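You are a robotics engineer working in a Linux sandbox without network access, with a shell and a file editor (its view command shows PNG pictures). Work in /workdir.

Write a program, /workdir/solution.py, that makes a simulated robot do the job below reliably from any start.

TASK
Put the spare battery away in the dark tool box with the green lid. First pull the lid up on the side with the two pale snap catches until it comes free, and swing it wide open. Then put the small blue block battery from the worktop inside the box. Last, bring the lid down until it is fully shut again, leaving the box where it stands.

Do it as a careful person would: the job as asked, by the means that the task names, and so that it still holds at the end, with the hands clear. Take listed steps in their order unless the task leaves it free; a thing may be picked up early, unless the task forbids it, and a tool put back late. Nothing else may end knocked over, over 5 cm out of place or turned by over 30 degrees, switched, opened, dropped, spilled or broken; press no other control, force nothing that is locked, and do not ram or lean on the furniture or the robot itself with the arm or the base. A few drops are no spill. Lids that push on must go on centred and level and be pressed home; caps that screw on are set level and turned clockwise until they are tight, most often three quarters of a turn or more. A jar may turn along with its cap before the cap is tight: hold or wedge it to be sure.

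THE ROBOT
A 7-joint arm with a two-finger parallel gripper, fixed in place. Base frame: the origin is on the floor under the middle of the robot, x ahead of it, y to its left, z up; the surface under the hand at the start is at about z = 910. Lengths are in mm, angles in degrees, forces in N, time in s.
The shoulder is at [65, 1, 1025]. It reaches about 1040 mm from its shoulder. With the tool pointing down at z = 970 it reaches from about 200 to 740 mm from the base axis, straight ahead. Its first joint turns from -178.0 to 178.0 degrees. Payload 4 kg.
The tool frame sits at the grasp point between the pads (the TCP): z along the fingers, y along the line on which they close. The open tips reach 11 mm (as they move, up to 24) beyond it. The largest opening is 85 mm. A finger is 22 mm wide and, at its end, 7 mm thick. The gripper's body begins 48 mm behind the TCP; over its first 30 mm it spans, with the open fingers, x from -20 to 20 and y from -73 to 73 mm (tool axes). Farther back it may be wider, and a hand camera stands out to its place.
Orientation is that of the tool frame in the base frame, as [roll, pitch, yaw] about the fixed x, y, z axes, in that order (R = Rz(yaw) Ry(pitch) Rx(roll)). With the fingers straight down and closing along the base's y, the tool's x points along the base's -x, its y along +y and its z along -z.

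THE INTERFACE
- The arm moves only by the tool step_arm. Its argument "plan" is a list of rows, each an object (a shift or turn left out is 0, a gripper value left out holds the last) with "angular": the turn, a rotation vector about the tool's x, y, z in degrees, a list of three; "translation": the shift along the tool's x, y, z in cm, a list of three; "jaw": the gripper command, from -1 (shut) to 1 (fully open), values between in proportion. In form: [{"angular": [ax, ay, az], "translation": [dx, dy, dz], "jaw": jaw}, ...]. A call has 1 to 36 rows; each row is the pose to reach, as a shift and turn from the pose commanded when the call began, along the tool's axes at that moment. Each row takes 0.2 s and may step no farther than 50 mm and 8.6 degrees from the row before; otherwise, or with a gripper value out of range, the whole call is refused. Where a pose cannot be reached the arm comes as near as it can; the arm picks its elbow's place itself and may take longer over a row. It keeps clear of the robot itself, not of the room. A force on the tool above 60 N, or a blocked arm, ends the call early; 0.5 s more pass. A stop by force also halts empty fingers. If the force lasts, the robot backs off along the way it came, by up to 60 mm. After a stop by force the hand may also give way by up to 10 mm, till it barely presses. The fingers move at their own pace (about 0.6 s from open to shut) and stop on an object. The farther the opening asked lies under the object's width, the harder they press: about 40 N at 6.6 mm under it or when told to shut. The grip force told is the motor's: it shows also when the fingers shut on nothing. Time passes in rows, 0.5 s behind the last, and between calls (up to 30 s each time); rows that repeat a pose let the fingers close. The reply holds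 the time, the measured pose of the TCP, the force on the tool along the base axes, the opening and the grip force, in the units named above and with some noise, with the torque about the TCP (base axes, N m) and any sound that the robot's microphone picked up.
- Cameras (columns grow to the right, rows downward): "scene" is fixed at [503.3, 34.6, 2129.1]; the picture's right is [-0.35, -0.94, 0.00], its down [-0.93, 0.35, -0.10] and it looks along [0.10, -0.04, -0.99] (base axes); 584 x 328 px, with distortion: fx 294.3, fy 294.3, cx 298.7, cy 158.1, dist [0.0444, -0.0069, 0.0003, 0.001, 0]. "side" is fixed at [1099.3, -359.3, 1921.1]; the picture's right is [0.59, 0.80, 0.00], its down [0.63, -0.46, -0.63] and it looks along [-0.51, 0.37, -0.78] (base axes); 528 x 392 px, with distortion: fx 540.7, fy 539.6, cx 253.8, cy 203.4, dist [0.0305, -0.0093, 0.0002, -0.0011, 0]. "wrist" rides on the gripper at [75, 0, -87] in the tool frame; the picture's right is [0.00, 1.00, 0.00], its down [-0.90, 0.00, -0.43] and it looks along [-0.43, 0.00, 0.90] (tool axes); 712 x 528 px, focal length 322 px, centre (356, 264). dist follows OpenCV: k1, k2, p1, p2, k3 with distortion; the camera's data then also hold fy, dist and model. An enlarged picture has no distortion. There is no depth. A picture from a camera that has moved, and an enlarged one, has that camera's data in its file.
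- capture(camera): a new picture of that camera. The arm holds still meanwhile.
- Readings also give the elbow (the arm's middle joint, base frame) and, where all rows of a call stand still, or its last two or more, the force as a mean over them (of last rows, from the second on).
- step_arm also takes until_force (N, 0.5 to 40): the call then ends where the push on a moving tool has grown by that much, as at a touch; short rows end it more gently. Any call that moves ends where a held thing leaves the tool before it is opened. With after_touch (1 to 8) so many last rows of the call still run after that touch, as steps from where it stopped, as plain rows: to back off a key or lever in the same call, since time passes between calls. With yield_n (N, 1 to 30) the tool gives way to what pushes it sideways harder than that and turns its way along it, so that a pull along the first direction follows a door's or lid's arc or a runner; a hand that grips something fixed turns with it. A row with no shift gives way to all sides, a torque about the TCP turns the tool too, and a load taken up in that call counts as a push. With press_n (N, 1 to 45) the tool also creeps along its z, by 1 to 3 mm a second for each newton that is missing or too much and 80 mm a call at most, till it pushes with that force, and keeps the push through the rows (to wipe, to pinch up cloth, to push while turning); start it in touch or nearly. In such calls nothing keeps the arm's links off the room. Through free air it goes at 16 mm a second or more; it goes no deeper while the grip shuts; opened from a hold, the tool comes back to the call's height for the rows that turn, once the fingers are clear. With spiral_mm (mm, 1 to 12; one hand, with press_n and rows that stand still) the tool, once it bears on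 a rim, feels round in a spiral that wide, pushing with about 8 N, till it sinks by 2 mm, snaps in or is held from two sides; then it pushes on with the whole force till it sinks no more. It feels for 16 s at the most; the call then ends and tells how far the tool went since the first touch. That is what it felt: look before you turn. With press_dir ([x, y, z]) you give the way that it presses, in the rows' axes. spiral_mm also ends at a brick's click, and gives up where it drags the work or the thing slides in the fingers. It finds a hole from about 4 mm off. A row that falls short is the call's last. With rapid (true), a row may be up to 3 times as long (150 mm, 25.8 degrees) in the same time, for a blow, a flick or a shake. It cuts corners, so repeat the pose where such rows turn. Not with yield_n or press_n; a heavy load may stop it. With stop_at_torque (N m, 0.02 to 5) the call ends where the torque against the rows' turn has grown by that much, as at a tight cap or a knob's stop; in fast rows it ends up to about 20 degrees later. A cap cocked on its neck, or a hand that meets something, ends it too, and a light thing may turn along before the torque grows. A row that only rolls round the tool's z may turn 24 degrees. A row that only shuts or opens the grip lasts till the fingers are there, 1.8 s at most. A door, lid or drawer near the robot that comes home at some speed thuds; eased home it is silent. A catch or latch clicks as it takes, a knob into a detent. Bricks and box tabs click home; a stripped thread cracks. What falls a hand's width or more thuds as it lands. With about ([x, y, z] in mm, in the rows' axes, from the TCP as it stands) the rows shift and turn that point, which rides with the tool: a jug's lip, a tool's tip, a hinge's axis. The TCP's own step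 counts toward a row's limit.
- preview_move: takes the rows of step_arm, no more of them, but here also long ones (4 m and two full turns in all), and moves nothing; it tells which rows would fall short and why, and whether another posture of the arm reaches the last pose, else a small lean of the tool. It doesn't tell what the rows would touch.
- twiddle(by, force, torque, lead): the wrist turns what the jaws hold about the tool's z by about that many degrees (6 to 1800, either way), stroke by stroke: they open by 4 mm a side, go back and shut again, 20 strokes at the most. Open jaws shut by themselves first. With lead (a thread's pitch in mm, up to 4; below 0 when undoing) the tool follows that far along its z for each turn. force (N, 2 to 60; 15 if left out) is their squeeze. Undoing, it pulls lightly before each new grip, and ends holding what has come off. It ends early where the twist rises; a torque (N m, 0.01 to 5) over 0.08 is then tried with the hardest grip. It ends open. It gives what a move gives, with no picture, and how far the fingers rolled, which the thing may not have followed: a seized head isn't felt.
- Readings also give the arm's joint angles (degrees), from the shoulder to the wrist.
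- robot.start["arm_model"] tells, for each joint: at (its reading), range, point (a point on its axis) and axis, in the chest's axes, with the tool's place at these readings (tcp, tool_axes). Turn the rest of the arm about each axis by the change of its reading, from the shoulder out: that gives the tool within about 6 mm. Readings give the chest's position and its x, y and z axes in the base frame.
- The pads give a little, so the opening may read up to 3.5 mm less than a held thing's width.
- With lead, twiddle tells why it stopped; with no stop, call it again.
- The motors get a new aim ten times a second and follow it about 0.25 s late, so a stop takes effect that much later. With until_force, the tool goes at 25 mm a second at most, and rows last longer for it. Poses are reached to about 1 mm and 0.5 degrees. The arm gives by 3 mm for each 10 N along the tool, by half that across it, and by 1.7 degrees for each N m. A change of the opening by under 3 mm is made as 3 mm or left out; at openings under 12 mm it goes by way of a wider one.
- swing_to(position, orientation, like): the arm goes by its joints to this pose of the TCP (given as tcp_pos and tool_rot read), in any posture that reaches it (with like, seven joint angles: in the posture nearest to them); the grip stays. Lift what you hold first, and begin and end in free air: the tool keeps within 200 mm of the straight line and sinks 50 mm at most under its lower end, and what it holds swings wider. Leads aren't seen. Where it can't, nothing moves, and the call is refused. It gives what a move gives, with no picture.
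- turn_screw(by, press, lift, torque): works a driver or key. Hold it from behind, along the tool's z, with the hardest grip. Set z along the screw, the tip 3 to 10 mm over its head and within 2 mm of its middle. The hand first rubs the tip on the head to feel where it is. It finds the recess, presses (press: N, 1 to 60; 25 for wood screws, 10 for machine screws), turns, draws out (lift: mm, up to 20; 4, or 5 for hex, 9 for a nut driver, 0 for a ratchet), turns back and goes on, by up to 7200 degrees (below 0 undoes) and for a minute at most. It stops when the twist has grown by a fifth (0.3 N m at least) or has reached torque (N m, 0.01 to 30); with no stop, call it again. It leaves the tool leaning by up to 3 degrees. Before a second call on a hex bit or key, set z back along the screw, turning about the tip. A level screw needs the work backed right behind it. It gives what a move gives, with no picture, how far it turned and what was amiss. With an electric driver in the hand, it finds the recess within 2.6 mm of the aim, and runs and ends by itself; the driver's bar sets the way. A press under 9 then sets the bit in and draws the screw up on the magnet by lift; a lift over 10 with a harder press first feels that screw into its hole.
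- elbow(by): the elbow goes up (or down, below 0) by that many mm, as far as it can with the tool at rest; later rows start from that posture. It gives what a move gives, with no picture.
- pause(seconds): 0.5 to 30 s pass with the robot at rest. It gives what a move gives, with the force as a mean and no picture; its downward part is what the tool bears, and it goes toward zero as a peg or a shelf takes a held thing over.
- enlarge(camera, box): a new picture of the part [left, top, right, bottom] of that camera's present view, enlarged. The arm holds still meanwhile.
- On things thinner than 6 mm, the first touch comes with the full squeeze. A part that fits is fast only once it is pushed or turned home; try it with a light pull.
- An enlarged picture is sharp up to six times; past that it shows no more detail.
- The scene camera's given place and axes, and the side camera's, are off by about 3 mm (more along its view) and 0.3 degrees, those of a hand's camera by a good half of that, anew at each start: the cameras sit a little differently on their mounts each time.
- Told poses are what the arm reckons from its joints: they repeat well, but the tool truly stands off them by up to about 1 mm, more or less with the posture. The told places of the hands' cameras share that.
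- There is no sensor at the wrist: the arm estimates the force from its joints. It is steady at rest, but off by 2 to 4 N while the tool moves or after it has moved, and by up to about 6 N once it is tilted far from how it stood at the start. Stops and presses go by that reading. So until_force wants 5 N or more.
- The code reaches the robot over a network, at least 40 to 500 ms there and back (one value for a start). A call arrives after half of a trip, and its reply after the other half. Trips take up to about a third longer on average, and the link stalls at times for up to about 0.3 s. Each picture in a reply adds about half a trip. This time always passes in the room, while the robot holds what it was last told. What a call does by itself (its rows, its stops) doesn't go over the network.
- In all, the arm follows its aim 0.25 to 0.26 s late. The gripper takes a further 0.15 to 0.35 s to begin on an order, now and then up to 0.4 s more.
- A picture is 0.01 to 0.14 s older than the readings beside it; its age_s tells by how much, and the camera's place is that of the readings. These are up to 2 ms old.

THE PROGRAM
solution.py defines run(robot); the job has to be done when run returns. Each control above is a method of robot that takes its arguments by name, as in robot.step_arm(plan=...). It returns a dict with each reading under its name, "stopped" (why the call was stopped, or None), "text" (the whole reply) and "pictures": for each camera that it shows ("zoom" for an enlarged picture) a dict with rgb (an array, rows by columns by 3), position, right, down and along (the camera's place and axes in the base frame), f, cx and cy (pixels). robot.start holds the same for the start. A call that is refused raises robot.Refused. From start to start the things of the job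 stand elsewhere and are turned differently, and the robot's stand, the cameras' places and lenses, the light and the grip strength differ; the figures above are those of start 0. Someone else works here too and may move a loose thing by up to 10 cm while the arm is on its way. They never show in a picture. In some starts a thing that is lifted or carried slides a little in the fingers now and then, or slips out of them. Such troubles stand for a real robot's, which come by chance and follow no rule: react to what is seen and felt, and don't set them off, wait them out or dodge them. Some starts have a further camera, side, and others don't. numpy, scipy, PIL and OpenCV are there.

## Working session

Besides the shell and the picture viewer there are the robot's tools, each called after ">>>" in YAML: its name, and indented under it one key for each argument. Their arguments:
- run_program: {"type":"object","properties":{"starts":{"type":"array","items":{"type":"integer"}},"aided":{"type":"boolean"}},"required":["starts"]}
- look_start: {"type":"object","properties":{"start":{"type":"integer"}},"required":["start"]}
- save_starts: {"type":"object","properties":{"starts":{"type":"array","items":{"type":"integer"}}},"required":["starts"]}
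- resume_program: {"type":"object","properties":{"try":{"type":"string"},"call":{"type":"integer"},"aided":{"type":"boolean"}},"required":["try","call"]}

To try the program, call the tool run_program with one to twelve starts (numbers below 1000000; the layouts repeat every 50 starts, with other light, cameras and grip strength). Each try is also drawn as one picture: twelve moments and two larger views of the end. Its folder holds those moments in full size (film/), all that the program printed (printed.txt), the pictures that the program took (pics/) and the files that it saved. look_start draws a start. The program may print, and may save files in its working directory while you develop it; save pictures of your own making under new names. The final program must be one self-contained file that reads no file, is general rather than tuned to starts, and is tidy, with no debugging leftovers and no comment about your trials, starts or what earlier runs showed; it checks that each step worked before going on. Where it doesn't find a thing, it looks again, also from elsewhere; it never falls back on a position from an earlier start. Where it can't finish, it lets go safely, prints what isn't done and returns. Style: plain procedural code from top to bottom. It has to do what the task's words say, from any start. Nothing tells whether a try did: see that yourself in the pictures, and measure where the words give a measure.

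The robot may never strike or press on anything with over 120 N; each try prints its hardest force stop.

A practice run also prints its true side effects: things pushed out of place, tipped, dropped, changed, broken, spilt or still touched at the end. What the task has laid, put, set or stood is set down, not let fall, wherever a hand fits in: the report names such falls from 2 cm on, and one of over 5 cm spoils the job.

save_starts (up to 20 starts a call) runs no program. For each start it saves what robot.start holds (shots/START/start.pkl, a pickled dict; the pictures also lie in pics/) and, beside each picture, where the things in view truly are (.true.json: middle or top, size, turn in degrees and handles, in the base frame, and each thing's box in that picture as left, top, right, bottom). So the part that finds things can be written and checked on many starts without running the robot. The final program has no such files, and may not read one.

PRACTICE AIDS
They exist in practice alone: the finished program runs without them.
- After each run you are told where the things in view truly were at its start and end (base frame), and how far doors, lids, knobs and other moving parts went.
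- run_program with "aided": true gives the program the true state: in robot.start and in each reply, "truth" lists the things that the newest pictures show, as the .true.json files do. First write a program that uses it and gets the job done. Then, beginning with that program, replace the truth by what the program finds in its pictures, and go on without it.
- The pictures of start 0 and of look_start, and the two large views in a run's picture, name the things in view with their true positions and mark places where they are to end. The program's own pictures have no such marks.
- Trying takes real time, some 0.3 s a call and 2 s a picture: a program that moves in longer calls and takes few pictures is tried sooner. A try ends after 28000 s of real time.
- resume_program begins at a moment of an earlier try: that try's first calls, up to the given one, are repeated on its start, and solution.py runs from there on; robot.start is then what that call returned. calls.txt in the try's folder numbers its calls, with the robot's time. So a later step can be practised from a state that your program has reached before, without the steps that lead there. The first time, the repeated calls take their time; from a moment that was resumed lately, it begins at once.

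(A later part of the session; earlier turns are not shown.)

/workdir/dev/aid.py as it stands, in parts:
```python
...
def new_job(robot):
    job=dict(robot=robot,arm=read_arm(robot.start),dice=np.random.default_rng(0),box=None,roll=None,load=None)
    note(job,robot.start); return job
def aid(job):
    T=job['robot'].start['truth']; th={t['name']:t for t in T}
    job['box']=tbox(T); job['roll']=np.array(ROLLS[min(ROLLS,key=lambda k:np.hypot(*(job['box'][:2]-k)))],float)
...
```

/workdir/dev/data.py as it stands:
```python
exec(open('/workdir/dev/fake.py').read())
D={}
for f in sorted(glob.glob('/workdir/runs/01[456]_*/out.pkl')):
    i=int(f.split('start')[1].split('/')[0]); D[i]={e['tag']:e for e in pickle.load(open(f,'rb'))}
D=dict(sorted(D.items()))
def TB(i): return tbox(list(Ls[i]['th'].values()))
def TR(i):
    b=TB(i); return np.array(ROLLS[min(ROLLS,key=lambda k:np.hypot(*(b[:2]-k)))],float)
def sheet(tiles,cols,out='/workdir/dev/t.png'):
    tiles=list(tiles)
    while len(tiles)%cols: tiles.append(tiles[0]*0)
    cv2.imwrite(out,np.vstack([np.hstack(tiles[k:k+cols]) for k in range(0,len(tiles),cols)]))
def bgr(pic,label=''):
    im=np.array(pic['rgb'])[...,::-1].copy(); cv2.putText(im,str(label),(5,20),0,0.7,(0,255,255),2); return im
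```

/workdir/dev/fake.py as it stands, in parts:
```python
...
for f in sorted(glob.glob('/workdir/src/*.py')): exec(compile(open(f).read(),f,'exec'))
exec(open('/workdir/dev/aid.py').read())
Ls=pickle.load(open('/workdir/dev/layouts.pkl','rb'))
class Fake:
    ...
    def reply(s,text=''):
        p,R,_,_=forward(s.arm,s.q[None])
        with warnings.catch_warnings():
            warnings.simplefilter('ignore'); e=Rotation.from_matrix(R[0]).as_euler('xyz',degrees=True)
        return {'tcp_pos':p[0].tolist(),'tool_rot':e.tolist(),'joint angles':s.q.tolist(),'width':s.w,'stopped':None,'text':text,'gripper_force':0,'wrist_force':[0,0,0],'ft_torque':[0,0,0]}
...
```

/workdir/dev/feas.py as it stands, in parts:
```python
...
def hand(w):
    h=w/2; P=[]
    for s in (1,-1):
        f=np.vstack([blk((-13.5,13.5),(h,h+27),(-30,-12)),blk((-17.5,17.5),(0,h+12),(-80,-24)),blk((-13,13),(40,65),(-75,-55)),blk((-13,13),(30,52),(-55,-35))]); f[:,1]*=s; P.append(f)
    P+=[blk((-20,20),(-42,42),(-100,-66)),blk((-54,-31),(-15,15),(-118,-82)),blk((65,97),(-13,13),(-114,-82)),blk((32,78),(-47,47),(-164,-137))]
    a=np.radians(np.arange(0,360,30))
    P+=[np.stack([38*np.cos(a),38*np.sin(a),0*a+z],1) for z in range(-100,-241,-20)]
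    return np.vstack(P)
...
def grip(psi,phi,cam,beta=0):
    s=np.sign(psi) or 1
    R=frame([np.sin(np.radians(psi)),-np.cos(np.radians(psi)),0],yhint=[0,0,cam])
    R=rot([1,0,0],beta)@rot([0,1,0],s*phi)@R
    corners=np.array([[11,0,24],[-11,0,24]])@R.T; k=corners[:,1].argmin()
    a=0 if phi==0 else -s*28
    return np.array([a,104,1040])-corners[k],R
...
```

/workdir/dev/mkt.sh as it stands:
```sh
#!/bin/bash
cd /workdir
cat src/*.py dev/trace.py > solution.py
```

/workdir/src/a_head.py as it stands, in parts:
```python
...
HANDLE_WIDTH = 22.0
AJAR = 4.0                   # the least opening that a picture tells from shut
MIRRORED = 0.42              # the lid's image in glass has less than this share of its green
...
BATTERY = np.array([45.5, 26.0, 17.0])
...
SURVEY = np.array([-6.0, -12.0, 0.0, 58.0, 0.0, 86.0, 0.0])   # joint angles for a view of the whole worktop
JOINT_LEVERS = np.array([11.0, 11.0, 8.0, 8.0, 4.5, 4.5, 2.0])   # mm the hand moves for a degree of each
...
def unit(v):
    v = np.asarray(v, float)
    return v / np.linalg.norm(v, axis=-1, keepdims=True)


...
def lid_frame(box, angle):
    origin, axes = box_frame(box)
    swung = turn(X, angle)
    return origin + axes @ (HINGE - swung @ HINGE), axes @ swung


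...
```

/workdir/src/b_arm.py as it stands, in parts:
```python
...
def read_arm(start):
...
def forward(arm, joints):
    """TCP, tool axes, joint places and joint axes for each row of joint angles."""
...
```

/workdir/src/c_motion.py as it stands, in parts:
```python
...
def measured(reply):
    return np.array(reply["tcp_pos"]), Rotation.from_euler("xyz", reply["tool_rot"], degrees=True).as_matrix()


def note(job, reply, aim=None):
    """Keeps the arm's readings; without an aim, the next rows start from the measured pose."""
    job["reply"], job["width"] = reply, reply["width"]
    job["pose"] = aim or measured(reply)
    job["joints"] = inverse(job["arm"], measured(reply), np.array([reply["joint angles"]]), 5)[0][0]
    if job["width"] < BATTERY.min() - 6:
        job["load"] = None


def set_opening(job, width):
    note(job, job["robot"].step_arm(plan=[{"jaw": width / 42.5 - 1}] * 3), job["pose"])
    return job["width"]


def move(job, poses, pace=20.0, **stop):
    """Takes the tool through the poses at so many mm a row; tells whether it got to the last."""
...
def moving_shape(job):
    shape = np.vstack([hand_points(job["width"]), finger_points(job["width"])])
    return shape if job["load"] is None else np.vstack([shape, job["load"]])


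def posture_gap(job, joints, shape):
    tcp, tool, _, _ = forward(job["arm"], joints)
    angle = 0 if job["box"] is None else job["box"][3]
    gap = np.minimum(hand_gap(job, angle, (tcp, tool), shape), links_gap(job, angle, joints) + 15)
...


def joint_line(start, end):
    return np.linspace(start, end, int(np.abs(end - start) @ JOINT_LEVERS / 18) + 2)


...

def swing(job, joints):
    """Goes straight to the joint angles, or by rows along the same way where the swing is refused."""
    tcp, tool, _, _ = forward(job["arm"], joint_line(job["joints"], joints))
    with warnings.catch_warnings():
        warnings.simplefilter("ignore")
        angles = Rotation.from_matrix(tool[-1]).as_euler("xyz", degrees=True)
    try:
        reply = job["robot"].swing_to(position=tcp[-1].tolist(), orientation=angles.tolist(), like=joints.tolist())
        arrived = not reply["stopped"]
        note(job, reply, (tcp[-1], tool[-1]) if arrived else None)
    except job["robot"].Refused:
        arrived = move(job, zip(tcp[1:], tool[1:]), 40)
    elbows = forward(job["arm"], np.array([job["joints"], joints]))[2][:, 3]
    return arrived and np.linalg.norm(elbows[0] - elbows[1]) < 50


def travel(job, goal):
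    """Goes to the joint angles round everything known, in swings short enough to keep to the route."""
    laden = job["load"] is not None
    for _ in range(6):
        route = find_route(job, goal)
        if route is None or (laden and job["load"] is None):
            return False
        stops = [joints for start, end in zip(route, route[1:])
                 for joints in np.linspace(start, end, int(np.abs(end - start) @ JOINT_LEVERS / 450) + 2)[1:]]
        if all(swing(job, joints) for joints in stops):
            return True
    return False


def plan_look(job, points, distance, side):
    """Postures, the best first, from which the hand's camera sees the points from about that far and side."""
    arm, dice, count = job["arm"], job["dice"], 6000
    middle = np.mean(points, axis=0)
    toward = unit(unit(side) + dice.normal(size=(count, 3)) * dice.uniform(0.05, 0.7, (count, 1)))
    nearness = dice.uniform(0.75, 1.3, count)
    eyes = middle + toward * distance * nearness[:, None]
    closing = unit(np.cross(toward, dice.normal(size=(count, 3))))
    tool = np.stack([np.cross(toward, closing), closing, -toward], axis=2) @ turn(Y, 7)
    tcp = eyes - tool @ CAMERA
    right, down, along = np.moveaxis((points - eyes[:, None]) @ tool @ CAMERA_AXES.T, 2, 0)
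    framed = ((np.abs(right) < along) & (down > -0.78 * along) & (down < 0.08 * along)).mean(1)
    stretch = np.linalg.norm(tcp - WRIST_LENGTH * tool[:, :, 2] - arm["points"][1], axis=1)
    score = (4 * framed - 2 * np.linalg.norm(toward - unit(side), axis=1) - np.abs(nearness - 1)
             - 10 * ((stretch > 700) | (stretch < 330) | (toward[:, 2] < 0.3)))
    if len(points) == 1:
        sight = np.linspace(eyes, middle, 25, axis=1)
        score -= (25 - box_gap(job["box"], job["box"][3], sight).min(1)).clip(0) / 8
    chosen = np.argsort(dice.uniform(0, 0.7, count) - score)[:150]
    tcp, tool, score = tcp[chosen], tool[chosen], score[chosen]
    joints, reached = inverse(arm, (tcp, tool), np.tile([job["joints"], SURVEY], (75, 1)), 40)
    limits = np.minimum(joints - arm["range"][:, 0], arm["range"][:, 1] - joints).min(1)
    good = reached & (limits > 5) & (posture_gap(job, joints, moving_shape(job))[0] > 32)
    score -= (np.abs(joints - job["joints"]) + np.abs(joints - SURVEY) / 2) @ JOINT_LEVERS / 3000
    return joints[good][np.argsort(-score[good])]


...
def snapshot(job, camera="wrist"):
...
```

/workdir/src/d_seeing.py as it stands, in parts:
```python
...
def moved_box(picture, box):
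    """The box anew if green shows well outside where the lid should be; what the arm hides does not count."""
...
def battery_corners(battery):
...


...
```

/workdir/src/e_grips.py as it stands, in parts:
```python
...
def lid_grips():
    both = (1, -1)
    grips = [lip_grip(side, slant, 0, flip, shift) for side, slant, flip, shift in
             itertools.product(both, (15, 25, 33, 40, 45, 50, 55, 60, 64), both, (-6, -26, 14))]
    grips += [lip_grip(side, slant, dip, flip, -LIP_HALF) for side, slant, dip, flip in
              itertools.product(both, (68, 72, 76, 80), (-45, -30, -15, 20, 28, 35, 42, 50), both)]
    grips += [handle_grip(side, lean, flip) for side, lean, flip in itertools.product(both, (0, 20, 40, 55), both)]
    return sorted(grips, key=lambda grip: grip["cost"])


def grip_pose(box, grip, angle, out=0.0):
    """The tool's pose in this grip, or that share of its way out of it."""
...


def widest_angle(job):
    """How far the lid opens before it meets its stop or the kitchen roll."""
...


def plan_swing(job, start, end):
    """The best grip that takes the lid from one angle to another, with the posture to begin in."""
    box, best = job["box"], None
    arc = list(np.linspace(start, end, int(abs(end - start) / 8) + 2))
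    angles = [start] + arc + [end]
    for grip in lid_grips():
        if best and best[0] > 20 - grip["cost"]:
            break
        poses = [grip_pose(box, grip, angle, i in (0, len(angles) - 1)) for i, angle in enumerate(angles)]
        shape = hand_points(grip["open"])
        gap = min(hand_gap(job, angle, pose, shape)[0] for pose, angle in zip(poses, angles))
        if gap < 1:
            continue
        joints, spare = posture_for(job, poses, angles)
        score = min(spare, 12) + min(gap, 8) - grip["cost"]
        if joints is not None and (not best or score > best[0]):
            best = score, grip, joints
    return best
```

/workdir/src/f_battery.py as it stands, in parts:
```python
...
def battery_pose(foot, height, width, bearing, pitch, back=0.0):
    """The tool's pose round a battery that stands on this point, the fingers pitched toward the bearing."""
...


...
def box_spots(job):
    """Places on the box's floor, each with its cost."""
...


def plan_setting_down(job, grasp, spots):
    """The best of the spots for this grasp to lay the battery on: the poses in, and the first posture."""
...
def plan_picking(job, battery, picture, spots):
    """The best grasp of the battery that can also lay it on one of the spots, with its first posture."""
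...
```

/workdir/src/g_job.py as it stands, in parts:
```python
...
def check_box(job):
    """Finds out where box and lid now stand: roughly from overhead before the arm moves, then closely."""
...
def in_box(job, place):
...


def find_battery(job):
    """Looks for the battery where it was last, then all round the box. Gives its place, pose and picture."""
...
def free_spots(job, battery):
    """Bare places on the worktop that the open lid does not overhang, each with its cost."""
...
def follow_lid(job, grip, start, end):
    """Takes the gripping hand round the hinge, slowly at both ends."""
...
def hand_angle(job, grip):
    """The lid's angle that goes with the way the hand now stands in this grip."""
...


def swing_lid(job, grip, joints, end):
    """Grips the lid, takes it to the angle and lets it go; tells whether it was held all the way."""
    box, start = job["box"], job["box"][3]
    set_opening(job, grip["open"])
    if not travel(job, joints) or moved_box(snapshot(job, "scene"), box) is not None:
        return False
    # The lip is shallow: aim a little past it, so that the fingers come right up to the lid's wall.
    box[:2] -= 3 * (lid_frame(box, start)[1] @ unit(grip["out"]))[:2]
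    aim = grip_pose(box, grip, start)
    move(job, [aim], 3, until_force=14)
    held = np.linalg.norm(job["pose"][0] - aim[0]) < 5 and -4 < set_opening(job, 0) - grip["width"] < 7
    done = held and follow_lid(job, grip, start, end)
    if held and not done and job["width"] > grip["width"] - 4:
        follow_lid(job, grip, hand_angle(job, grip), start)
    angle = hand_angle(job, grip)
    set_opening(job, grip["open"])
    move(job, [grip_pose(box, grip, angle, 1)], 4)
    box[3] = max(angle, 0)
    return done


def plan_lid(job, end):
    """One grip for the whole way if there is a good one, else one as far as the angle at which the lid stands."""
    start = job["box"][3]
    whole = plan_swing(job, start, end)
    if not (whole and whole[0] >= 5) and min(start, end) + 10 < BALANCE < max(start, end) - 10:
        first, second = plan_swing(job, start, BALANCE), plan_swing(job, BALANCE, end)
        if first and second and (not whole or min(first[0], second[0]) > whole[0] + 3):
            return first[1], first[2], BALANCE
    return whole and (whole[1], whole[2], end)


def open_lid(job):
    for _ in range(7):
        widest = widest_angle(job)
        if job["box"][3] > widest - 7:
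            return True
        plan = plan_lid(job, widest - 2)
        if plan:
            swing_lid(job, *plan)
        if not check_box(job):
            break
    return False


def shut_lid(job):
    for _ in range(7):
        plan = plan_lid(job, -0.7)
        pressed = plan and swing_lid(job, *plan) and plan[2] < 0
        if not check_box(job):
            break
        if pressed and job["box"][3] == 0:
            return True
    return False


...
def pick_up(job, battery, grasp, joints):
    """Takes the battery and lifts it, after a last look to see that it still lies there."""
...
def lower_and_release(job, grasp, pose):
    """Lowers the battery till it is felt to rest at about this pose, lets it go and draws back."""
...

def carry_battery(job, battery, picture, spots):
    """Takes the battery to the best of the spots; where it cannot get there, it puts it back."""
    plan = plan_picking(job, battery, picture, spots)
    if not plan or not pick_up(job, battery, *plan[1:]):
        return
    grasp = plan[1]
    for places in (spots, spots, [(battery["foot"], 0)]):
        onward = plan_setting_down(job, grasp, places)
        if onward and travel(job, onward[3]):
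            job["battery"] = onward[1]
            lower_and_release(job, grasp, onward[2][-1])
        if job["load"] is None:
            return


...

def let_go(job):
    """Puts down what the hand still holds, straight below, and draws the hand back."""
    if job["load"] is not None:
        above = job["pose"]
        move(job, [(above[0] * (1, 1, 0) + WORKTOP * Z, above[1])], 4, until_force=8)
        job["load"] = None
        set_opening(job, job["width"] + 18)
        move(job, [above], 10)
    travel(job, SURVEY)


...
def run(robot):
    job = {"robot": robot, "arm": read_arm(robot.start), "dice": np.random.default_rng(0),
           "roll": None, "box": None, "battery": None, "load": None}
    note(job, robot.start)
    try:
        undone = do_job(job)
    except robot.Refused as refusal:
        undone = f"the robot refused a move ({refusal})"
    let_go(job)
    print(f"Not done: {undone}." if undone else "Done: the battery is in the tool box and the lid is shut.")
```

View /workdir/runs/020_start0/film.png

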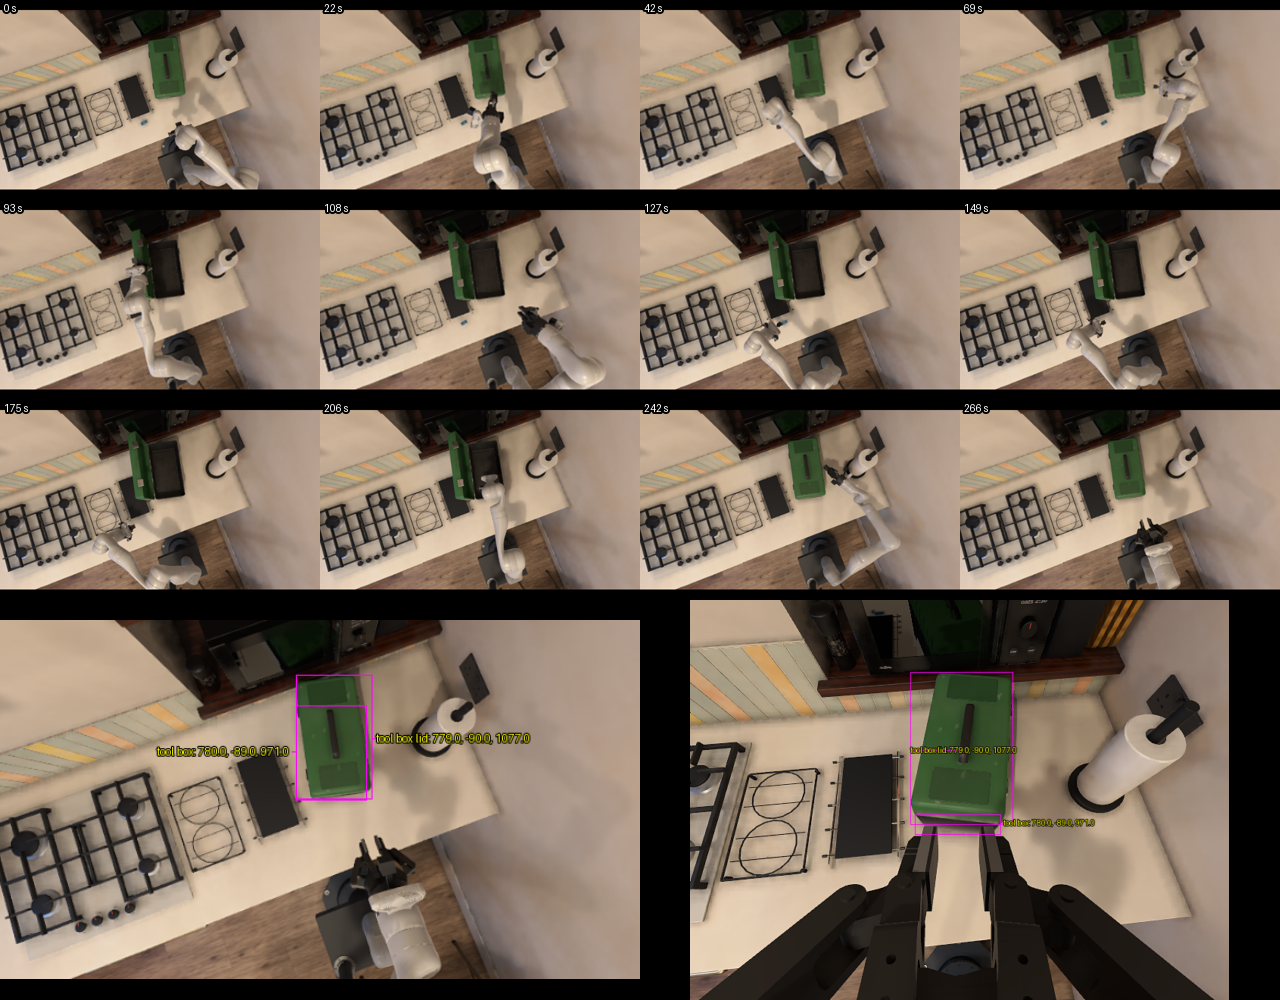

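```bash
cd /workdir; python3 - <<'EOF'
s=open('src/c_motion.py').read()
old=s[s.index('def joint_line'):s.index('def swing(')]
new='''def joint_line(start, end, step=18):
    return np.linspace(start, end, int(np.abs(end - start) @ JOINT_LEVERS / step) + 2)


def has_room(job, joints, shape, ends):
    """Which postures are clear, with more room asked for the farther they are from both ends of a route."""
    gaps, places = posture_gap(job, joints, shape)
    return gaps >= (ends[0] - 2 + 0.1 * np.linalg.norm(places[:, None] - ends[1], axis=2)).min(1).clip(max=32)


def grow(job, tree, aim, shape, ends):
    """Extends the nearest branch toward the aim as far as there is room; tells whether it got there."""
    branch = min(tree, key=lambda branch: np.abs(branch[-1] - aim) @ JOINT_LEVERS)
    line = joint_line(branch[-1], aim)
    count = np.argmin(np.append(has_room(job, line[1:], shape, ends), False))
    tree.append(branch + [line[count]])
    return count == len(line) - 1


def tighten(job, route, shape, ends):
    """Nudges the postures of a route one by one to make it shorter and, with a load in the hand, lower."""
    dice, laden = job["dice"], job["load"] is not None
    for _ in range(400 if laden else 150):
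        if len(route) < 3:
            break
        i = dice.integers(1, len(route) - 1)
        before, old, after = route[i - 1:i + 2]
        if not laden and has_room(job, joint_line(before, after), shape, ends).all():
            del route[i]
            continue
        nudged = old + dice.uniform(0, 1, (30, 1)) * ((before + after) / 2 - old) + dice.normal(0, 40, (30, 7)) / JOINT_LEVERS
        nudged = np.vstack([old, nudged.clip(*(job["arm"]["range"] + (4, -4)).T)])
        costs = np.sqrt(sum((((nudged - end) * JOINT_LEVERS) ** 2).sum(1) for end in (before, after)))
        costs += laden * forward(job["arm"], nudged)[0][:, 2] / 2
        better = nudged[np.argsort(costs)][:np.sum(costs < costs[0])]
        for new in better[has_room(job, better, shape, ends)][:1] if len(better) else []:
            if has_room(job, np.vstack([joint_line(before, new), joint_line(new, after)]), shape, ends).all():
                route[i] = new
    return route


def in_stages(route):
    """The route with postures put in, so that each swing is short enough to keep to it."""
    return route[:1] + [joints for start, end in zip(route, route[1:]) for joints in joint_line(start, end, 450)[1:]]


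def find_route(job, goal):
    """Joint angles to pass through, found by growing a tree of clear ways from each end."""
    start, shape, dice = job["joints"], moving_shape(job), job["dice"]
    ends = posture_gap(job, np.array([start, goal]), shape)
    trees = [[start]], [[goal]]
    for attempt in range(600):
        one, other = trees if attempt % 2 else trees[::-1]
        if attempt:
            aim = start + np.clip(dice.uniform(-0.5, 1.5), 0, 1) * (goal - start) + dice.normal(0, 12 + attempt / 8, 7)
            grow(job, one, aim.clip(*(job["arm"]["range"] + (4, -4)).T), shape, ends)
        if grow(job, other, one[-1][-1], shape, ends):
            route = trees[0][-1] + trees[1][-1][::-1][1:]
            return in_stages(tighten(job, in_stages(route), shape, ends) if attempt else route)
    return None


'''
s=s.replace(old,new)
old=s[s.index('def travel'):s.index('def plan_look')]
new='''def travel(job, goal):
    """Goes to the joint angles round everything known; a load that is lost on the way ends it."""
    laden = job["load"] is not None
    for _ in range(6):
        route = find_route(job, goal)
        if route is None:
            return False
        if all(swing(job, joints) and laden == (job["load"] is not None) for joints in route[1:]):
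            return True
        if laden and job["load"] is None:
            return False
    return False


'''
s=s.replace(old,new)
open('src/c_motion.py','w').write(s)
EOF
cat > dev/rt.py <<'EOF'
exec(open('/workdir/dev/data.py').read())
import multiprocessing as mp
def one(i):
    r=Fake(i); job=new_job(r); aid(job); job['battery']=None
    tb=Ls[i]['th']['new battery']; bat={'foot':np.array([*tb['centre'][:2],910.]),'yaw':tb['yaw'],'size':BATTERY}
    job['box'][3]=widest_angle(job); pic=D[i]['battery']['pic']
    plan=plan_picking(job,bat,pic,box_spots(job))
    if not plan: return f'{i} no plan'
    g=plan[1]; job['joints']=plan[2]; job['width']=g['width']
    aim=battery_pose(bat['foot'],g['height'],g['width'],g['bearing'],g['pitch']); job['pose']=battery_pose(bat['foot'],g['height'],g['width'],g['bearing'],g['pitch'],80)
    job['load']=(battery_corners(bat)-aim[0])@aim[1]
    on=plan_setting_down(job,g,box_spots(job)); t=time.process_time()
    route=find_route(job,on[3]); t=time.process_time()-t
    if route is None: return f'{i} no route {t:.1f}'
    P=forward(job['arm'],np.array(route))[0]
    out=f'{i} carry n={len(route)} t={t:.1f} zmax={P[:,2].max():.0f} len={np.linalg.norm(np.diff(P,axis=0),axis=1).sum():.0f} direct={np.linalg.norm(P[0]-P[-1]):.0f}'
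    job['load']=None; job['box'][3]=0; job['joints']=SURVEY; job['width']=23
    pl=plan_lid(job,widest_angle(job)-2); t=time.process_time(); route=find_route(job,pl[1]); t=time.process_time()-t
    if route is None: return out+f' no lid route {t:.1f}'
    P=forward(job['arm'],np.array(route))[0]
    return out+f' | lid {pl[0]["name"]} to {pl[2]} n={len(route)} t={t:.1f} zmax={P[:,2].max():.0f} len={np.linalg.norm(np.diff(P,axis=0),axis=1).sum():.0f}'
with mp.Pool(4) as p:
    for o in p.imap(one,range(30)): print(o,flush=True)
EOF
nproc; OMP_NUM_THREADS=1 timeout 550 python3 dev/rt.py
```

```text
2
0 carry n=9 t=1.2 zmax=1107 len=499 direct=345 | lid (-50, 0, -1, -6) to 103.0 n=10 t=5.5 zmax=1448 len=819
1 carry n=15 t=2.8 zmax=1347 len=1065 direct=413 | lid (-60, 0, -1, -26) to 103.0 n=6 t=5.1 zmax=1448 len=670
2 carry n=14 t=2.6 zmax=1335 len=1280 direct=288 | lid (-72, 35, 1, -35.0) to 103.0 n=7 t=6.3 zmax=1534 len=958
3 carry n=7 t=1.1 zmax=1099 len=437 direct=306 | lid (45, 0, 1, -6) to 103.0 n=9 t=6.9 zmax=1448 len=693
4 carry n=8 t=1.2 zmax=1100 len=404 direct=263 | lid (25, 0, -1, 14) to 71.0 n=9 t=3.7 zmax=1457 len=689
5 carry n=10 t=1.0 zmax=1104 len=498 direct=347 | lid (-55, 0, -1, -6) to 103.0 n=8 t=5.9 zmax=1448 len=806
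6 carry n=14 t=1.1 zmax=1156 len=649 direct=244 | lid (55, 0, 1, -6) to 103.0 n=7 t=5.5 zmax=1448 len=678
7 carry n=6 t=1.2 zmax=1103 len=326 direct=263 | lid (50, 0, 1, -6) to 71.0 n=7 t=5.6 zmax=1447 len=909
8 carry n=11 t=2.2 zmax=1331 len=987 direct=300 | lid (-55, 0, -1, -6) to 103.0 n=7 t=5.7 zmax=1448 len=674
9 carry n=9 t=0.6 zmax=1099 len=473 direct=381 | lid (25, 0, 1, -6) to 71.0 n=7 t=5.8 zmax=1448 len=633
10 carry n=13 t=0.9 zmax=1109 len=658 direct=416 | lid (15, 0, -1, -6) to 71.0 n=8 t=6.6 zmax=1448 len=629
11 carry n=8 t=1.5 zmax=1107 len=436 direct=348 | lid (40, 0, 1, -6) to 94.0 n=6 t=4.4 zmax=1448 len=655
12 no plan
13 carry n=8 t=1.2 zmax=1124 len=357 direct=245 | lid (60, 0, 1, -6) to 103.0 n=8 t=6.5 zmax=1448 len=815
14 carry n=13 t=2.1 zmax=1471 len=1091 direct=380 | lid (-55, 0, -1, -6) to 103.0 n=11 t=6.8 zmax=1448 len=630
15 carry n=15 t=1.8 zmax=1102 len=931 direct=402 | lid (-72, 35, 1, -35.0) to 103.0 n=7 t=5.1 zmax=1448 len=694
16 carry n=7 t=1.0 zmax=1113 len=483 direct=401 | lid (45, 0, 1, -6) to 103.0 n=8 t=5.3 zmax=1448 len=651
17 carry n=10 t=1.1 zmax=1116 len=709 direct=615 | lid (40, 0, 1, -6) to 71.0 n=8 t=6.2 zmax=1448 len=856
18 carry n=15 t=1.8 zmax=1363 len=1235 direct=295 | lid ('handle', -40, 1) to 103.0 n=4 t=0.0 zmax=1447 len=518
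19 carry n=20 t=2.1 zmax=1321 len=1434 direct=285 | lid (-40, 0, -1, -6) to 103.0 n=7 t=4.8 zmax=1448 len=528
20 carry n=11 t=3.1 zmax=1312 len=899 direct=382 | lid (-72, 35, 1, -35.0) to 103.0 n=8 t=0.0 zmax=1657 len=1162
21 carry n=7 t=1.2 zmax=1130 len=493 direct=393 | lid (45, 0, 1, -6) to 103.0 n=6 t=5.0 zmax=1448 len=734
22 carry n=16 t=2.3 zmax=1339 len=1305 direct=288 | lid ('handle', -40, 1) to 103.0 n=4 t=0.0 zmax=1448 len=454
23 carry n=7 t=1.0 zmax=1118 len=645 direct=554 | lid (60, 0, 1, -6) to 103.0 n=7 t=5.0 zmax=1448 len=821
24 carry n=16 t=2.1 zmax=1307 len=1368 direct=272 | lid (-40, 0, 1, -6) to 103.0 n=10 t=6.8 zmax=1527 len=979
25 no plan
26 carry n=7 t=1.2 zmax=1101 len=569 direct=500 | lid (40, 0, 1, -6) to 91.0 n=7 t=4.8 zmax=1448 len=565
27 carry n=11 t=0.7 zmax=1105 len=453 direct=213 | lid (50, 0, 1, -6) to 103.0 n=8 t=5.0 zmax=1448 len=629
28 carry n=12 t=2.0 zmax=1324 len=930 direct=458 | lid (-64, 0, -1, 14) to 103.0 n=8 t=3.1 zmax=1447 len=671
29 carry n=15 t=2.2 zmax=1315 len=1105 direct=406 | lid (-72, 42, 1, -35.0) to 103.0 n=9 t=6.9 zmax=1448 len=641
```

```bash
cd /workdir; python3 - <<'EOF'
s=open('src/c_motion.py').read()
s=s.replace("range(400 if laden else 150)","range(500 if laden else 60)")
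s=s.replace('''    job["pose"] = aim or measured(reply)
''','''    job["pose"] = aim or measured(reply)
    job["click"] |= "click" in reply["text"]
''')
open('src/c_motion.py','w').write(s)

s=open('src/e_grips.py').read()
s=s.replace('''    return sorted(grips, key=lambda grip: grip["cost"])
''','''    return grips
''')
s=s.replace('''    for grip in lid_grips():
''','''    for grip in sorted(job["grips"], key=lambda grip: grip["cost"]):
''')
open('src/e_grips.py','w').write(s)

s=open('src/g_job.py').read()
old=s[s.index('def swing_lid'):s.index('def plan_lid')]
new='''def swing_lid(job, grip, joints, end):
    """Grips the lid, takes it to the angle and lets it go; tells whether it got there in the hand."""
    box, start = job["box"], job["box"][3]
    set_opening(job, grip["open"])
    if not travel(job, joints) or moved_box(snapshot(job, "scene"), box) is not None:
        return False
    # The lip is shallow: aim a little past it, so that the fingers come right up to the lid's wall.
    box[:2] -= 3 * (lid_frame(box, start)[1] @ unit(grip["out"]))[:2]
    aim = grip_pose(box, grip, start)
    move(job, [aim], 3, until_force=14)
    held = np.linalg.norm(job["pose"][0] - aim[0]) < 5 and -4 < set_opening(job, 0) - grip["width"] < 7
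    job["click"] = False
    done = held and follow_lid(job, grip, start, end)
    if held and not done and job["width"] > grip["width"] - 4:
        follow_lid(job, grip, hand_angle(job, grip), start)
    if done and end == SHUT and not job["click"]:
        done = not move(job, [grip_pose(box, grip, 5 * SHUT)], 2, until_force=20) or job["click"]
    angle = hand_angle(job, grip)
    set_opening(job, grip["open"])
    move(job, [grip_pose(box, grip, angle, 1)], 4)
    box[3] = max(angle, 0)
    grip["cost"] += 0 if done else 4
    return done


'''
s=s.replace(old,new)
s=s.replace('''        plan = plan_lid(job, -0.7)
        pressed = plan and swing_lid(job, *plan) and plan[2] < 0
''','''        plan = plan_lid(job, SHUT)
        pressed = plan and swing_lid(job, *plan) and plan[2] == SHUT
''')
old=s[s.index('def carry_battery'):s.index('def let_go')]
new='''def carry_battery(job, battery, plan, spots):
    """Takes the battery to the best of the spots; where it cannot get there, it puts it back."""
    _, grasp, joints = plan
    if not pick_up(job, battery, grasp, joints):
        return
    for places in (spots, spots, [(battery["foot"], 0)]):
        onward = plan_setting_down(job, grasp, places)
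        if onward and travel(job, onward[3]):
            job["battery"] = onward[1]
            lower_and_release(job, grasp, onward[2][-1])
        if job["load"] is None:
            return


def stow_battery(job):
    """Opens the lid and lays the battery in the box. Gives what is not done, if anything."""
    for _ in range(12):
        place, battery, picture = find_battery(job)
        if place is None:
            return "the battery was not found"
        if in_box(job, place):
            return None
        opened = job if lid_is_open(job) else dict(job, box=np.append(job["box"][:3], widest_angle(job)))
        spots = box_spots(job)
        plan = plan_picking(opened, battery, picture, spots) or plan_picking(opened, battery, picture, spots)
        if not plan:
            # The open lid leaves no room over the battery, so it first goes to a free place.
            if job["box"][3] > 0 and not shut_lid(job):
                return "the lid could not be taken out of the way of the battery"
            spots = free_spots(job, battery)
            plan = plan_picking(job, battery, picture, spots)
        elif not lid_is_open(job):
            if not open_lid(job):
                return "the lid could not be opened"
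            continue
        if plan:
            carry_battery(job, battery, plan, spots)
        if job["load"] is not None:
            return "the battery could not be brought to the box"
    return "the battery is not in the box"


'''
s=s.replace(old,new)
old=s[s.index('def open_lid'):s.index('def shut_lid')]
new='''def lid_is_open(job):
    return job["box"][3] > widest_angle(job) - 7


def open_lid(job):
    for _ in range(7):
        plan = plan_lid(job, widest_angle(job) - 2)
        if plan:
            swing_lid(job, *plan)
        if not check_box(job):
            break
        if lid_is_open(job):
            return True
    return False


'''
s=s.replace(old,new)
s=s.replace('''    job = {"robot": robot, "arm": read_arm(robot.start), "dice": np.random.default_rng(0),
           "roll": None, "box": None, "battery": None, "load": None}''','''    job = {"robot": robot, "arm": read_arm(robot.start), "dice": np.random.default_rng(0), "grips": lid_grips(),
           "roll": None, "box": None, "battery": None, "load": None, "click": False}''')
open('src/g_job.py','w').write(s)
s=open('src/a_head.py').read()
s=s.replace('''AJAR = 4.0 ''','''SHUT = -0.7                  # a little past the rim, so that the catches take
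AJAR = 4.0 ''')
open('src/a_head.py','w').write(s)
s=open('dev/aid.py').read()
s=s.replace("box=None,roll=None,load=None)","box=None,roll=None,load=None,click=False,grips=lid_grips())")
open('dev/aid.py','w').write(s)
EOF
dev/mkt.sh
```

```text
(no output)
```

>>> run_program:
  starts: [1,2,4,7,12,18]
  aided: true

```text
start 1: the program ran to its end; ended at 197 s after 132 calls; force stops 0; side effects: battery on the floor; battery was dropped, not set down; new battery was let fall 91 cm into its place; picture: runs/021_start1/film.png
truly, at the start (base frame, mm): tool box lid middle [780.0, -87.0, 1077.0], turned to -0.0 degrees (shut 0.0, open 105.0); new battery middle [477.0, 250.0, 918.0], turned -133.0 degrees; tool box middle [780.0, -86.0, 971.0], turned 16.0 degrees
truly, at the end (base frame, mm): tool box lid middle [779.0, -87.0, 1077.0], turned to -0.0 degrees (shut 0.0, open 105.0); new battery middle [489.0, 128.0, 13.0], turned -91.0 degrees; tool box middle [779.0, -86.0, 971.0], turned 16.0 degrees
truly, parts that move: tool box lid turns from 0 (shut) to 105 (open) degrees: -0 at the start, -0 to 105 on the way, -0 at the end; cutlery drawer slides from 0 (shut) to 430 (open) mm: 0 at the start, 0 to 0 on the way, 0 at the end; microwave door turns from 0 (shut) to 95 (open) degrees: 0 at the start, 0 to 0 on the way, 0 at the end; microwave time dial turns from 0 (shut) to 300 (open) degrees: 0 at the start, 0 to 0 on the way, 0 at the end; microwave stop button slides from 0 (shut) to 2 (open) mm: -0 at the start, -0 to -0 on the way, -0 at the end; microwave start button slides from 0 (shut) to 2 (open) mm: -0 at the start, -0 to -0 on the way, -0 at the end; utensil drawer slides from 0 (shut) to 430 (open) mm: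 0 at the start, 0 to 0 on the way, 0 at the end; plate drawer slides from 0 (shut) to 430 (open) mm: 0 at the start, 0 to 0 on the way, 0 at the end
Done: the battery is in the tool box and the lid is shut.

start 2: the program ran to its end; ended at 341 s after 170 calls; force stops 0; side effects: none; picture: runs/021_start2/film.png
truly, at the start (base frame, mm): tool box lid middle [680.0, -107.0, 1077.0], turned to -0.0 degrees (shut 0.0, open 105.0); new battery middle [571.0, 108.0, 918.0], turned 63.0 degrees; tool box middle [680.0, -106.0, 971.0], turned 5.0 degrees; utensil drawer middle [565.0, -246.0, 800.0], slid to 0.0 (shut 0.0, open 430.0)
truly, at the end (base frame, mm): tool box lid middle [681.0, -106.0, 1077.0], turned to -0.0 degrees (shut 0.0, open 105.0); new battery middle [685.0, -105.0, 922.0], turned -176.0 degrees; tool box middle [681.0, -105.0, 971.0], turned 5.0 degrees
truly, parts that move: tool box lid turns from 0 (shut) to 105 (open) degrees: -0 at the start, -0 to 105 on the way, -0 at the end; utensil drawer slides from 0 (shut) to 430 (open) mm: 0 at the start, 0 to 0 on the way, 0 at the end; microwave door turns from 0 (shut) to 95 (open) degrees: 0 at the start, 0 to 0 on the way, 0 at the end; microwave time dial turns from 0 (shut) to 300 (open) degrees: 0 at the start, 0 to 0 on the way, 0 at the end; microwave stop button slides from 0 (shut) to 2 (open) mm: -0 at the start, -0 to -0 on the way, -0 at the end; microwave start button slides from 0 (shut) to 2 (open) mm: -0 at the start, -0 to -0 on the way, -0 at the end; front side wall socket switch turns from 0 (shut) to 16 (open) degrees: 16 at the start, 16 to 16 on the way, 16 at the end; back side wall socket switch turns from 0 (shut) to 16 (open)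 degrees: 16 at the start, 16 to 16 on the way, 16 at the end
Done: the battery is in the tool box and the lid is shut.

start 4: the program ran to its end; ended at 437 s after 203 calls; force stops 0; side effects: none; picture: runs/021_start4/film.png
truly, at the start (base frame, mm): tool box lid middle [499.0, -240.0, 1077.0], turned to -0.0 degrees (shut 0.0, open 105.0); new battery middle [431.0, 21.0, 918.0], turned 143.0 degrees; tool box middle [500.0, -240.0, 971.0], turned -100.0 degrees
truly, at the end (base frame, mm): tool box lid middle [499.0, -240.0, 1077.0], turned to -0.0 degrees (shut 0.0, open 105.0); new battery middle [500.0, -236.0, 922.0], turned 80.0 degrees; tool box middle [500.0, -240.0, 971.0], turned -100.0 degrees
truly, parts that move: tool box lid turns from 0 (shut) to 105 (open) degrees: -0 at the start, -0 to 105 on the way, -0 at the end; cutlery drawer slides from 0 (shut) to 430 (open) mm: 0 at the start, 0 to 0 on the way, 0 at the end; utensil drawer slides from 0 (shut) to 430 (open) mm: 0 at the start, 0 to 0 on the way, 0 at the end; front side wall socket switch turns from 0 (shut) to 16 (open) degrees: 16 at the start, 16 to 16 on the way, 16 at the end; back side wall socket switch turns from 0 (shut) to 16 (open) degrees: 16 at the start, 16 to 16 on the way, 16 at the end
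Done: the battery is in the tool box and the lid is shut.

start 7: the program ran to its end; ended at 331 s after 187 calls; force stops 0; side effects: none; picture: runs/021_start7/film.png
truly, at the start (base frame, mm): tool box lid middle [824.0, -145.0, 1077.0], turned to -0.0 degrees (shut 0.0, open 105.0); new battery middle [450.0, -15.0, 918.0], turned -69.0 degrees; tool box middle [824.0, -146.0, 971.0], turned -167.0 degrees
truly, at the end (base frame, mm): tool box lid middle [824.0, -145.0, 1077.0], turned to -0.0 degrees (shut 0.0, open 105.0); new battery middle [788.0, -158.0, 922.0], turned 13.0 degrees; tool box middle [824.0, -146.0, 971.0], turned -167.0 degrees
truly, parts that move: tool box lid turns from 0 (shut) to 105 (open) degrees: -0 at the start, -0 to 105 on the way, -0 at the end; utensil drawer slides from 0 (shut) to 430 (open) mm: 0 at the start, 0 to 0 on the way, 0 at the end; cutlery drawer slides from 0 (shut) to 430 (open) mm: 0 at the start, 0 to 0 on the way, 0 at the end; microwave door turns from 0 (shut) to 95 (open) degrees: 0 at the start, 0 to 0 on the way, 0 at the end; microwave stop button slides from 0 (shut) to 2 (open) mm: -0 at the start, -0 to -0 on the way, -0 at the end; microwave time dial turns from 0 (shut) to 300 (open) degrees: 0 at the start, 0 to 0 on the way, 0 at the end; microwave start button slides from 0 (shut) to 2 (open) mm: -0 at the start, -0 to -0 on the way, -0 at the end; tea towel drawer slides from 0 (shut) to 430 (open) mm: 0 at the start, 0 to 0 on the way, 0 at the end
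Done: the battery is in the tool box and the lid is shut.

start 12: the program ran to its end; ended at 314 s after 209 calls; force stops 0; side effects: none; picture: runs/021_start12/film.png
truly, at the start (base frame, mm): tool box lid middle [529.0, -41.0, 1077.0], turned to -0.0 degrees (shut 0.0, open 105.0); new battery middle [537.0, 124.0, 918.0], turned -152.0 degrees; tool box middle [529.0, -40.0, 971.0], turned 5.0 degrees
truly, at the end (base frame, mm): tool box lid middle [529.0, -41.0, 1077.0], turned to -0.0 degrees (shut 0.0, open 105.0); new battery middle [532.0, -42.0, 922.0], turned -175.0 degrees; tool box middle [529.0, -40.0, 971.0], turned 5.0 degrees
truly, parts that move: tool box lid turns from 0 (shut) to 105 (open) degrees: -0 at the start, -0 to 105 on the way, -0 at the end; cutlery drawer slides from 0 (shut) to 430 (open) mm: 0 at the start, 0 to 0 on the way, 0 at the end; plate drawer slides from 0 (shut) to 430 (open) mm: 0 at the start, 0 to 0 on the way, 0 at the end; microwave time dial turns from 0 (shut) to 300 (open) degrees: 0 at the start, 0 to 0 on the way, 0 at the end; microwave stop button slides from 0 (shut) to 2 (open) mm: -0 at the start, -0 to -0 on the way, -0 at the end; front side wall socket switch turns from 0 (shut) to 16 (open) degrees: 16 at the start, 16 to 16 on the way, 16 at the end; back side wall socket switch turns from 0 (shut) to 16 (open) degrees: 16 at the start, 16 to 16 on the way, 16 at the end; microwave start button slides from 0 (shut) to 2 (open) mm: -0 at the start, -0 to -0 on the way, -0 at the end
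Done: the battery is in the tool box and the lid is shut.

start 18: the program ran to its end; ended at 305 s after 185 calls; force stops 0; side effects: none; picture: runs/021_start18/film.png
truly, at the start (base frame, mm): tool box lid middle [824.0, -172.0, 1077.0], turned to -0.0 degrees (shut 0.0, open 105.0); new battery middle [605.0, 12.0, 918.0], turned -95.0 degrees; tool box middle [824.0, -171.0, 971.0], turned 12.0 degrees; roasting trivet middle [745.0, 200.0, 922.0], turned -90.0 degrees
truly, at the end (base frame, mm): tool box lid middle [825.0, -175.0, 1077.0], turned to -0.0 degrees (shut 0.0, open 105.0); new battery middle [826.0, -174.0, 922.0], turned 13.0 degrees; tool box middle [825.0, -174.0, 971.0], turned 13.0 degrees
truly, parts that move: tool box lid turns from 0 (shut) to 105 (open) degrees: -0 at the start, -0 to 105 on the way, -0 at the end; microwave door turns from 0 (shut) to 95 (open) degrees: 0 at the start, 0 to 0 on the way, 0 at the end; microwave time dial turns from 0 (shut) to 300 (open) degrees: 0 at the start, 0 to 0 on the way, 0 at the end; microwave stop button slides from 0 (shut) to 2 (open) mm: -0 at the start, -0 to -0 on the way, -0 at the end; microwave start button slides from 0 (shut) to 2 (open) mm: -0 at the start, -0 to -0 on the way, -0 at the end; front side wall socket switch turns from 0 (shut) to 16 (open) degrees: 16 at the start, 16 to 16 on the way, 16 at the end; back side wall socket switch turns from 0 (shut) to 16 (open) degrees: 16 at the start, 16 to 16 on the way, 16 at the end
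Done: the battery is in the tool box and the lid is shut.
```

```bash
cd /workdir; cut -c1-220 runs/021_start1/trace.txt | sed -n '/^open_lid/,/^ *plan_lid/p'
```

```text
open_lid  -> True [3.8s] box [779.2 -85.5 196.2 105. ] TRUE lid 105.0 box [779.0, -84.0, 971.0] 16.0 bat [[477.0, 250.0, 918.0], -133.0, 0]
 picture 11 scene
 travel True 4 calls [ 449.9  201.2 1061.1] [ 15.  14. -13.  88.   0.  72.  34.]
 picture 12 wrist
 see_battery ( <pic>) -> {foot=[477.8 251.  910. ] yaw=46.7 size=[45.5 26.  17. ]} [0.1s] 
find_battery  -> ([478.1 251.4 920. ] {foot=[477.8 251.  910. ] yaw=46.7 size=[45.5 26.  17. ]} <pic>) [1.5s] box [779.2 -85.5 196.2 105. ] TRUE lid 105.0 box [779.0, -84.0, 971.0] 16.0 bat [[477.0, 250.0, 918.0], -133.0
plan_picking ( {foot=[477.8 251.  910. ] yaw=46.7 size=[45.5 26.  17. ]} <pic> <14>) -> (52.8 {height=17.0 width=26.0 open=44.0 pitch=15 bearing=46.7} [ 17.3  13.7 -11.6  98.9  -2.5  53.4  19.7]) [1.9s] 
 travel True 1 calls [ 459.9  232.  1015.9] [ 17.  14. -12.  99.  -3.  53.  20.]
 picture 13 wrist
 see_battery ( <pic>) -> {foot=[477.8 250.6 910. ] yaw=46.9 size=[45.5 26.  17. ]} [0.1s] 
    . t 126.2 [474.2, 246.1, 938.7] w 26.0 F [1.6, -0.1, 2.7]  
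    . t 127.9 [467.9, 240.1, 973.0] w 26.0 F [0.7, -0.1, -0.8]  
    . t 129.3 [460.0, 231.6, 1016.0] w 0.0 F [0.2, -0.3, 0.1] stopped in row 4: the held thing left the tool; the commanded pose is now the measured one stopped in row 4: the held thing left the tool; the commanded pose 
pick_up  -> False [0.2s] box [779.2 -85.5 196.2 105. ] TRUE lid 105.0 box [779.0, -84.0, 971.0] 16.0 bat [[345.0, 215.0, 600.0], -103.0, 144]
 picture 14 scene
    . t 132.4 [445.6, 194.5, 1062.7] w 0.0 F [0.3, 0.3, 0.1]  
 travel True 1 calls [ 445.9  195.2 1062.2] [ 13.  13. -14.  89.  -1.  71.  36.]
 picture 15 wrist
    . t 135.5 [475.8, 152.5, 1153.3] w 0.0 F [0.3, 1.4, 1.2]  
    . t 137.8 [475.2, 103.7, 1240.3] w 0.0 F [0.4, -0.5, 0.1]  
 travel True 2 calls [ 475.1  103.7 1240.9] [  7.  13.  -6.  56.  -3. 104.  23.]
 picture 16 wrist
    . t 142.5 [474.6, -102.8, 1241.4] w 0.0 F [0.7, -0.2, 0.0]  
 travel True 1 calls [ 474.7 -103.  1242.3] [-14.  13.  -5.  56.   6. 104. -29.]
 picture 17 wrist
    . t 146.8 [537.3, 1.3, 1329.7] w 0.0 F [0.3, -0.6, 0.0]  
    . t 148.4 [586.3, 154.1, 1241.9] w 0.0 F [0.3, -0.4, 1.5]  
 travel True 2 calls [ 586.9  154.7 1241.9] [  5.  24. -32.  46.  24.  95. -37.]
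 picture 18 wrist
find_battery  -> ([ 638.2 -163.   920. ] None <pic>) [1.6s] box [779.2 -85.5 196.2 105. ] TRUE lid 105.0 box [779.0, -84.0, 971.0] 16.0 bat [[489.0, 128.0, 13.0], -91.0, 90]
  plan_swing ( 105.0 -0.7) -> (12.9 (-60, 0, -1, -26) [-20.2   9.6 -31.2  85.2  11.7  25.7   9.6]) [1.7s] 
 plan_lid ( -0.7) -> ((-60, 0, -1, -26) [-20.2   9.6 -31.2  85.2  11.7  25.7   9.6] -0.7) [1.7s] 
```

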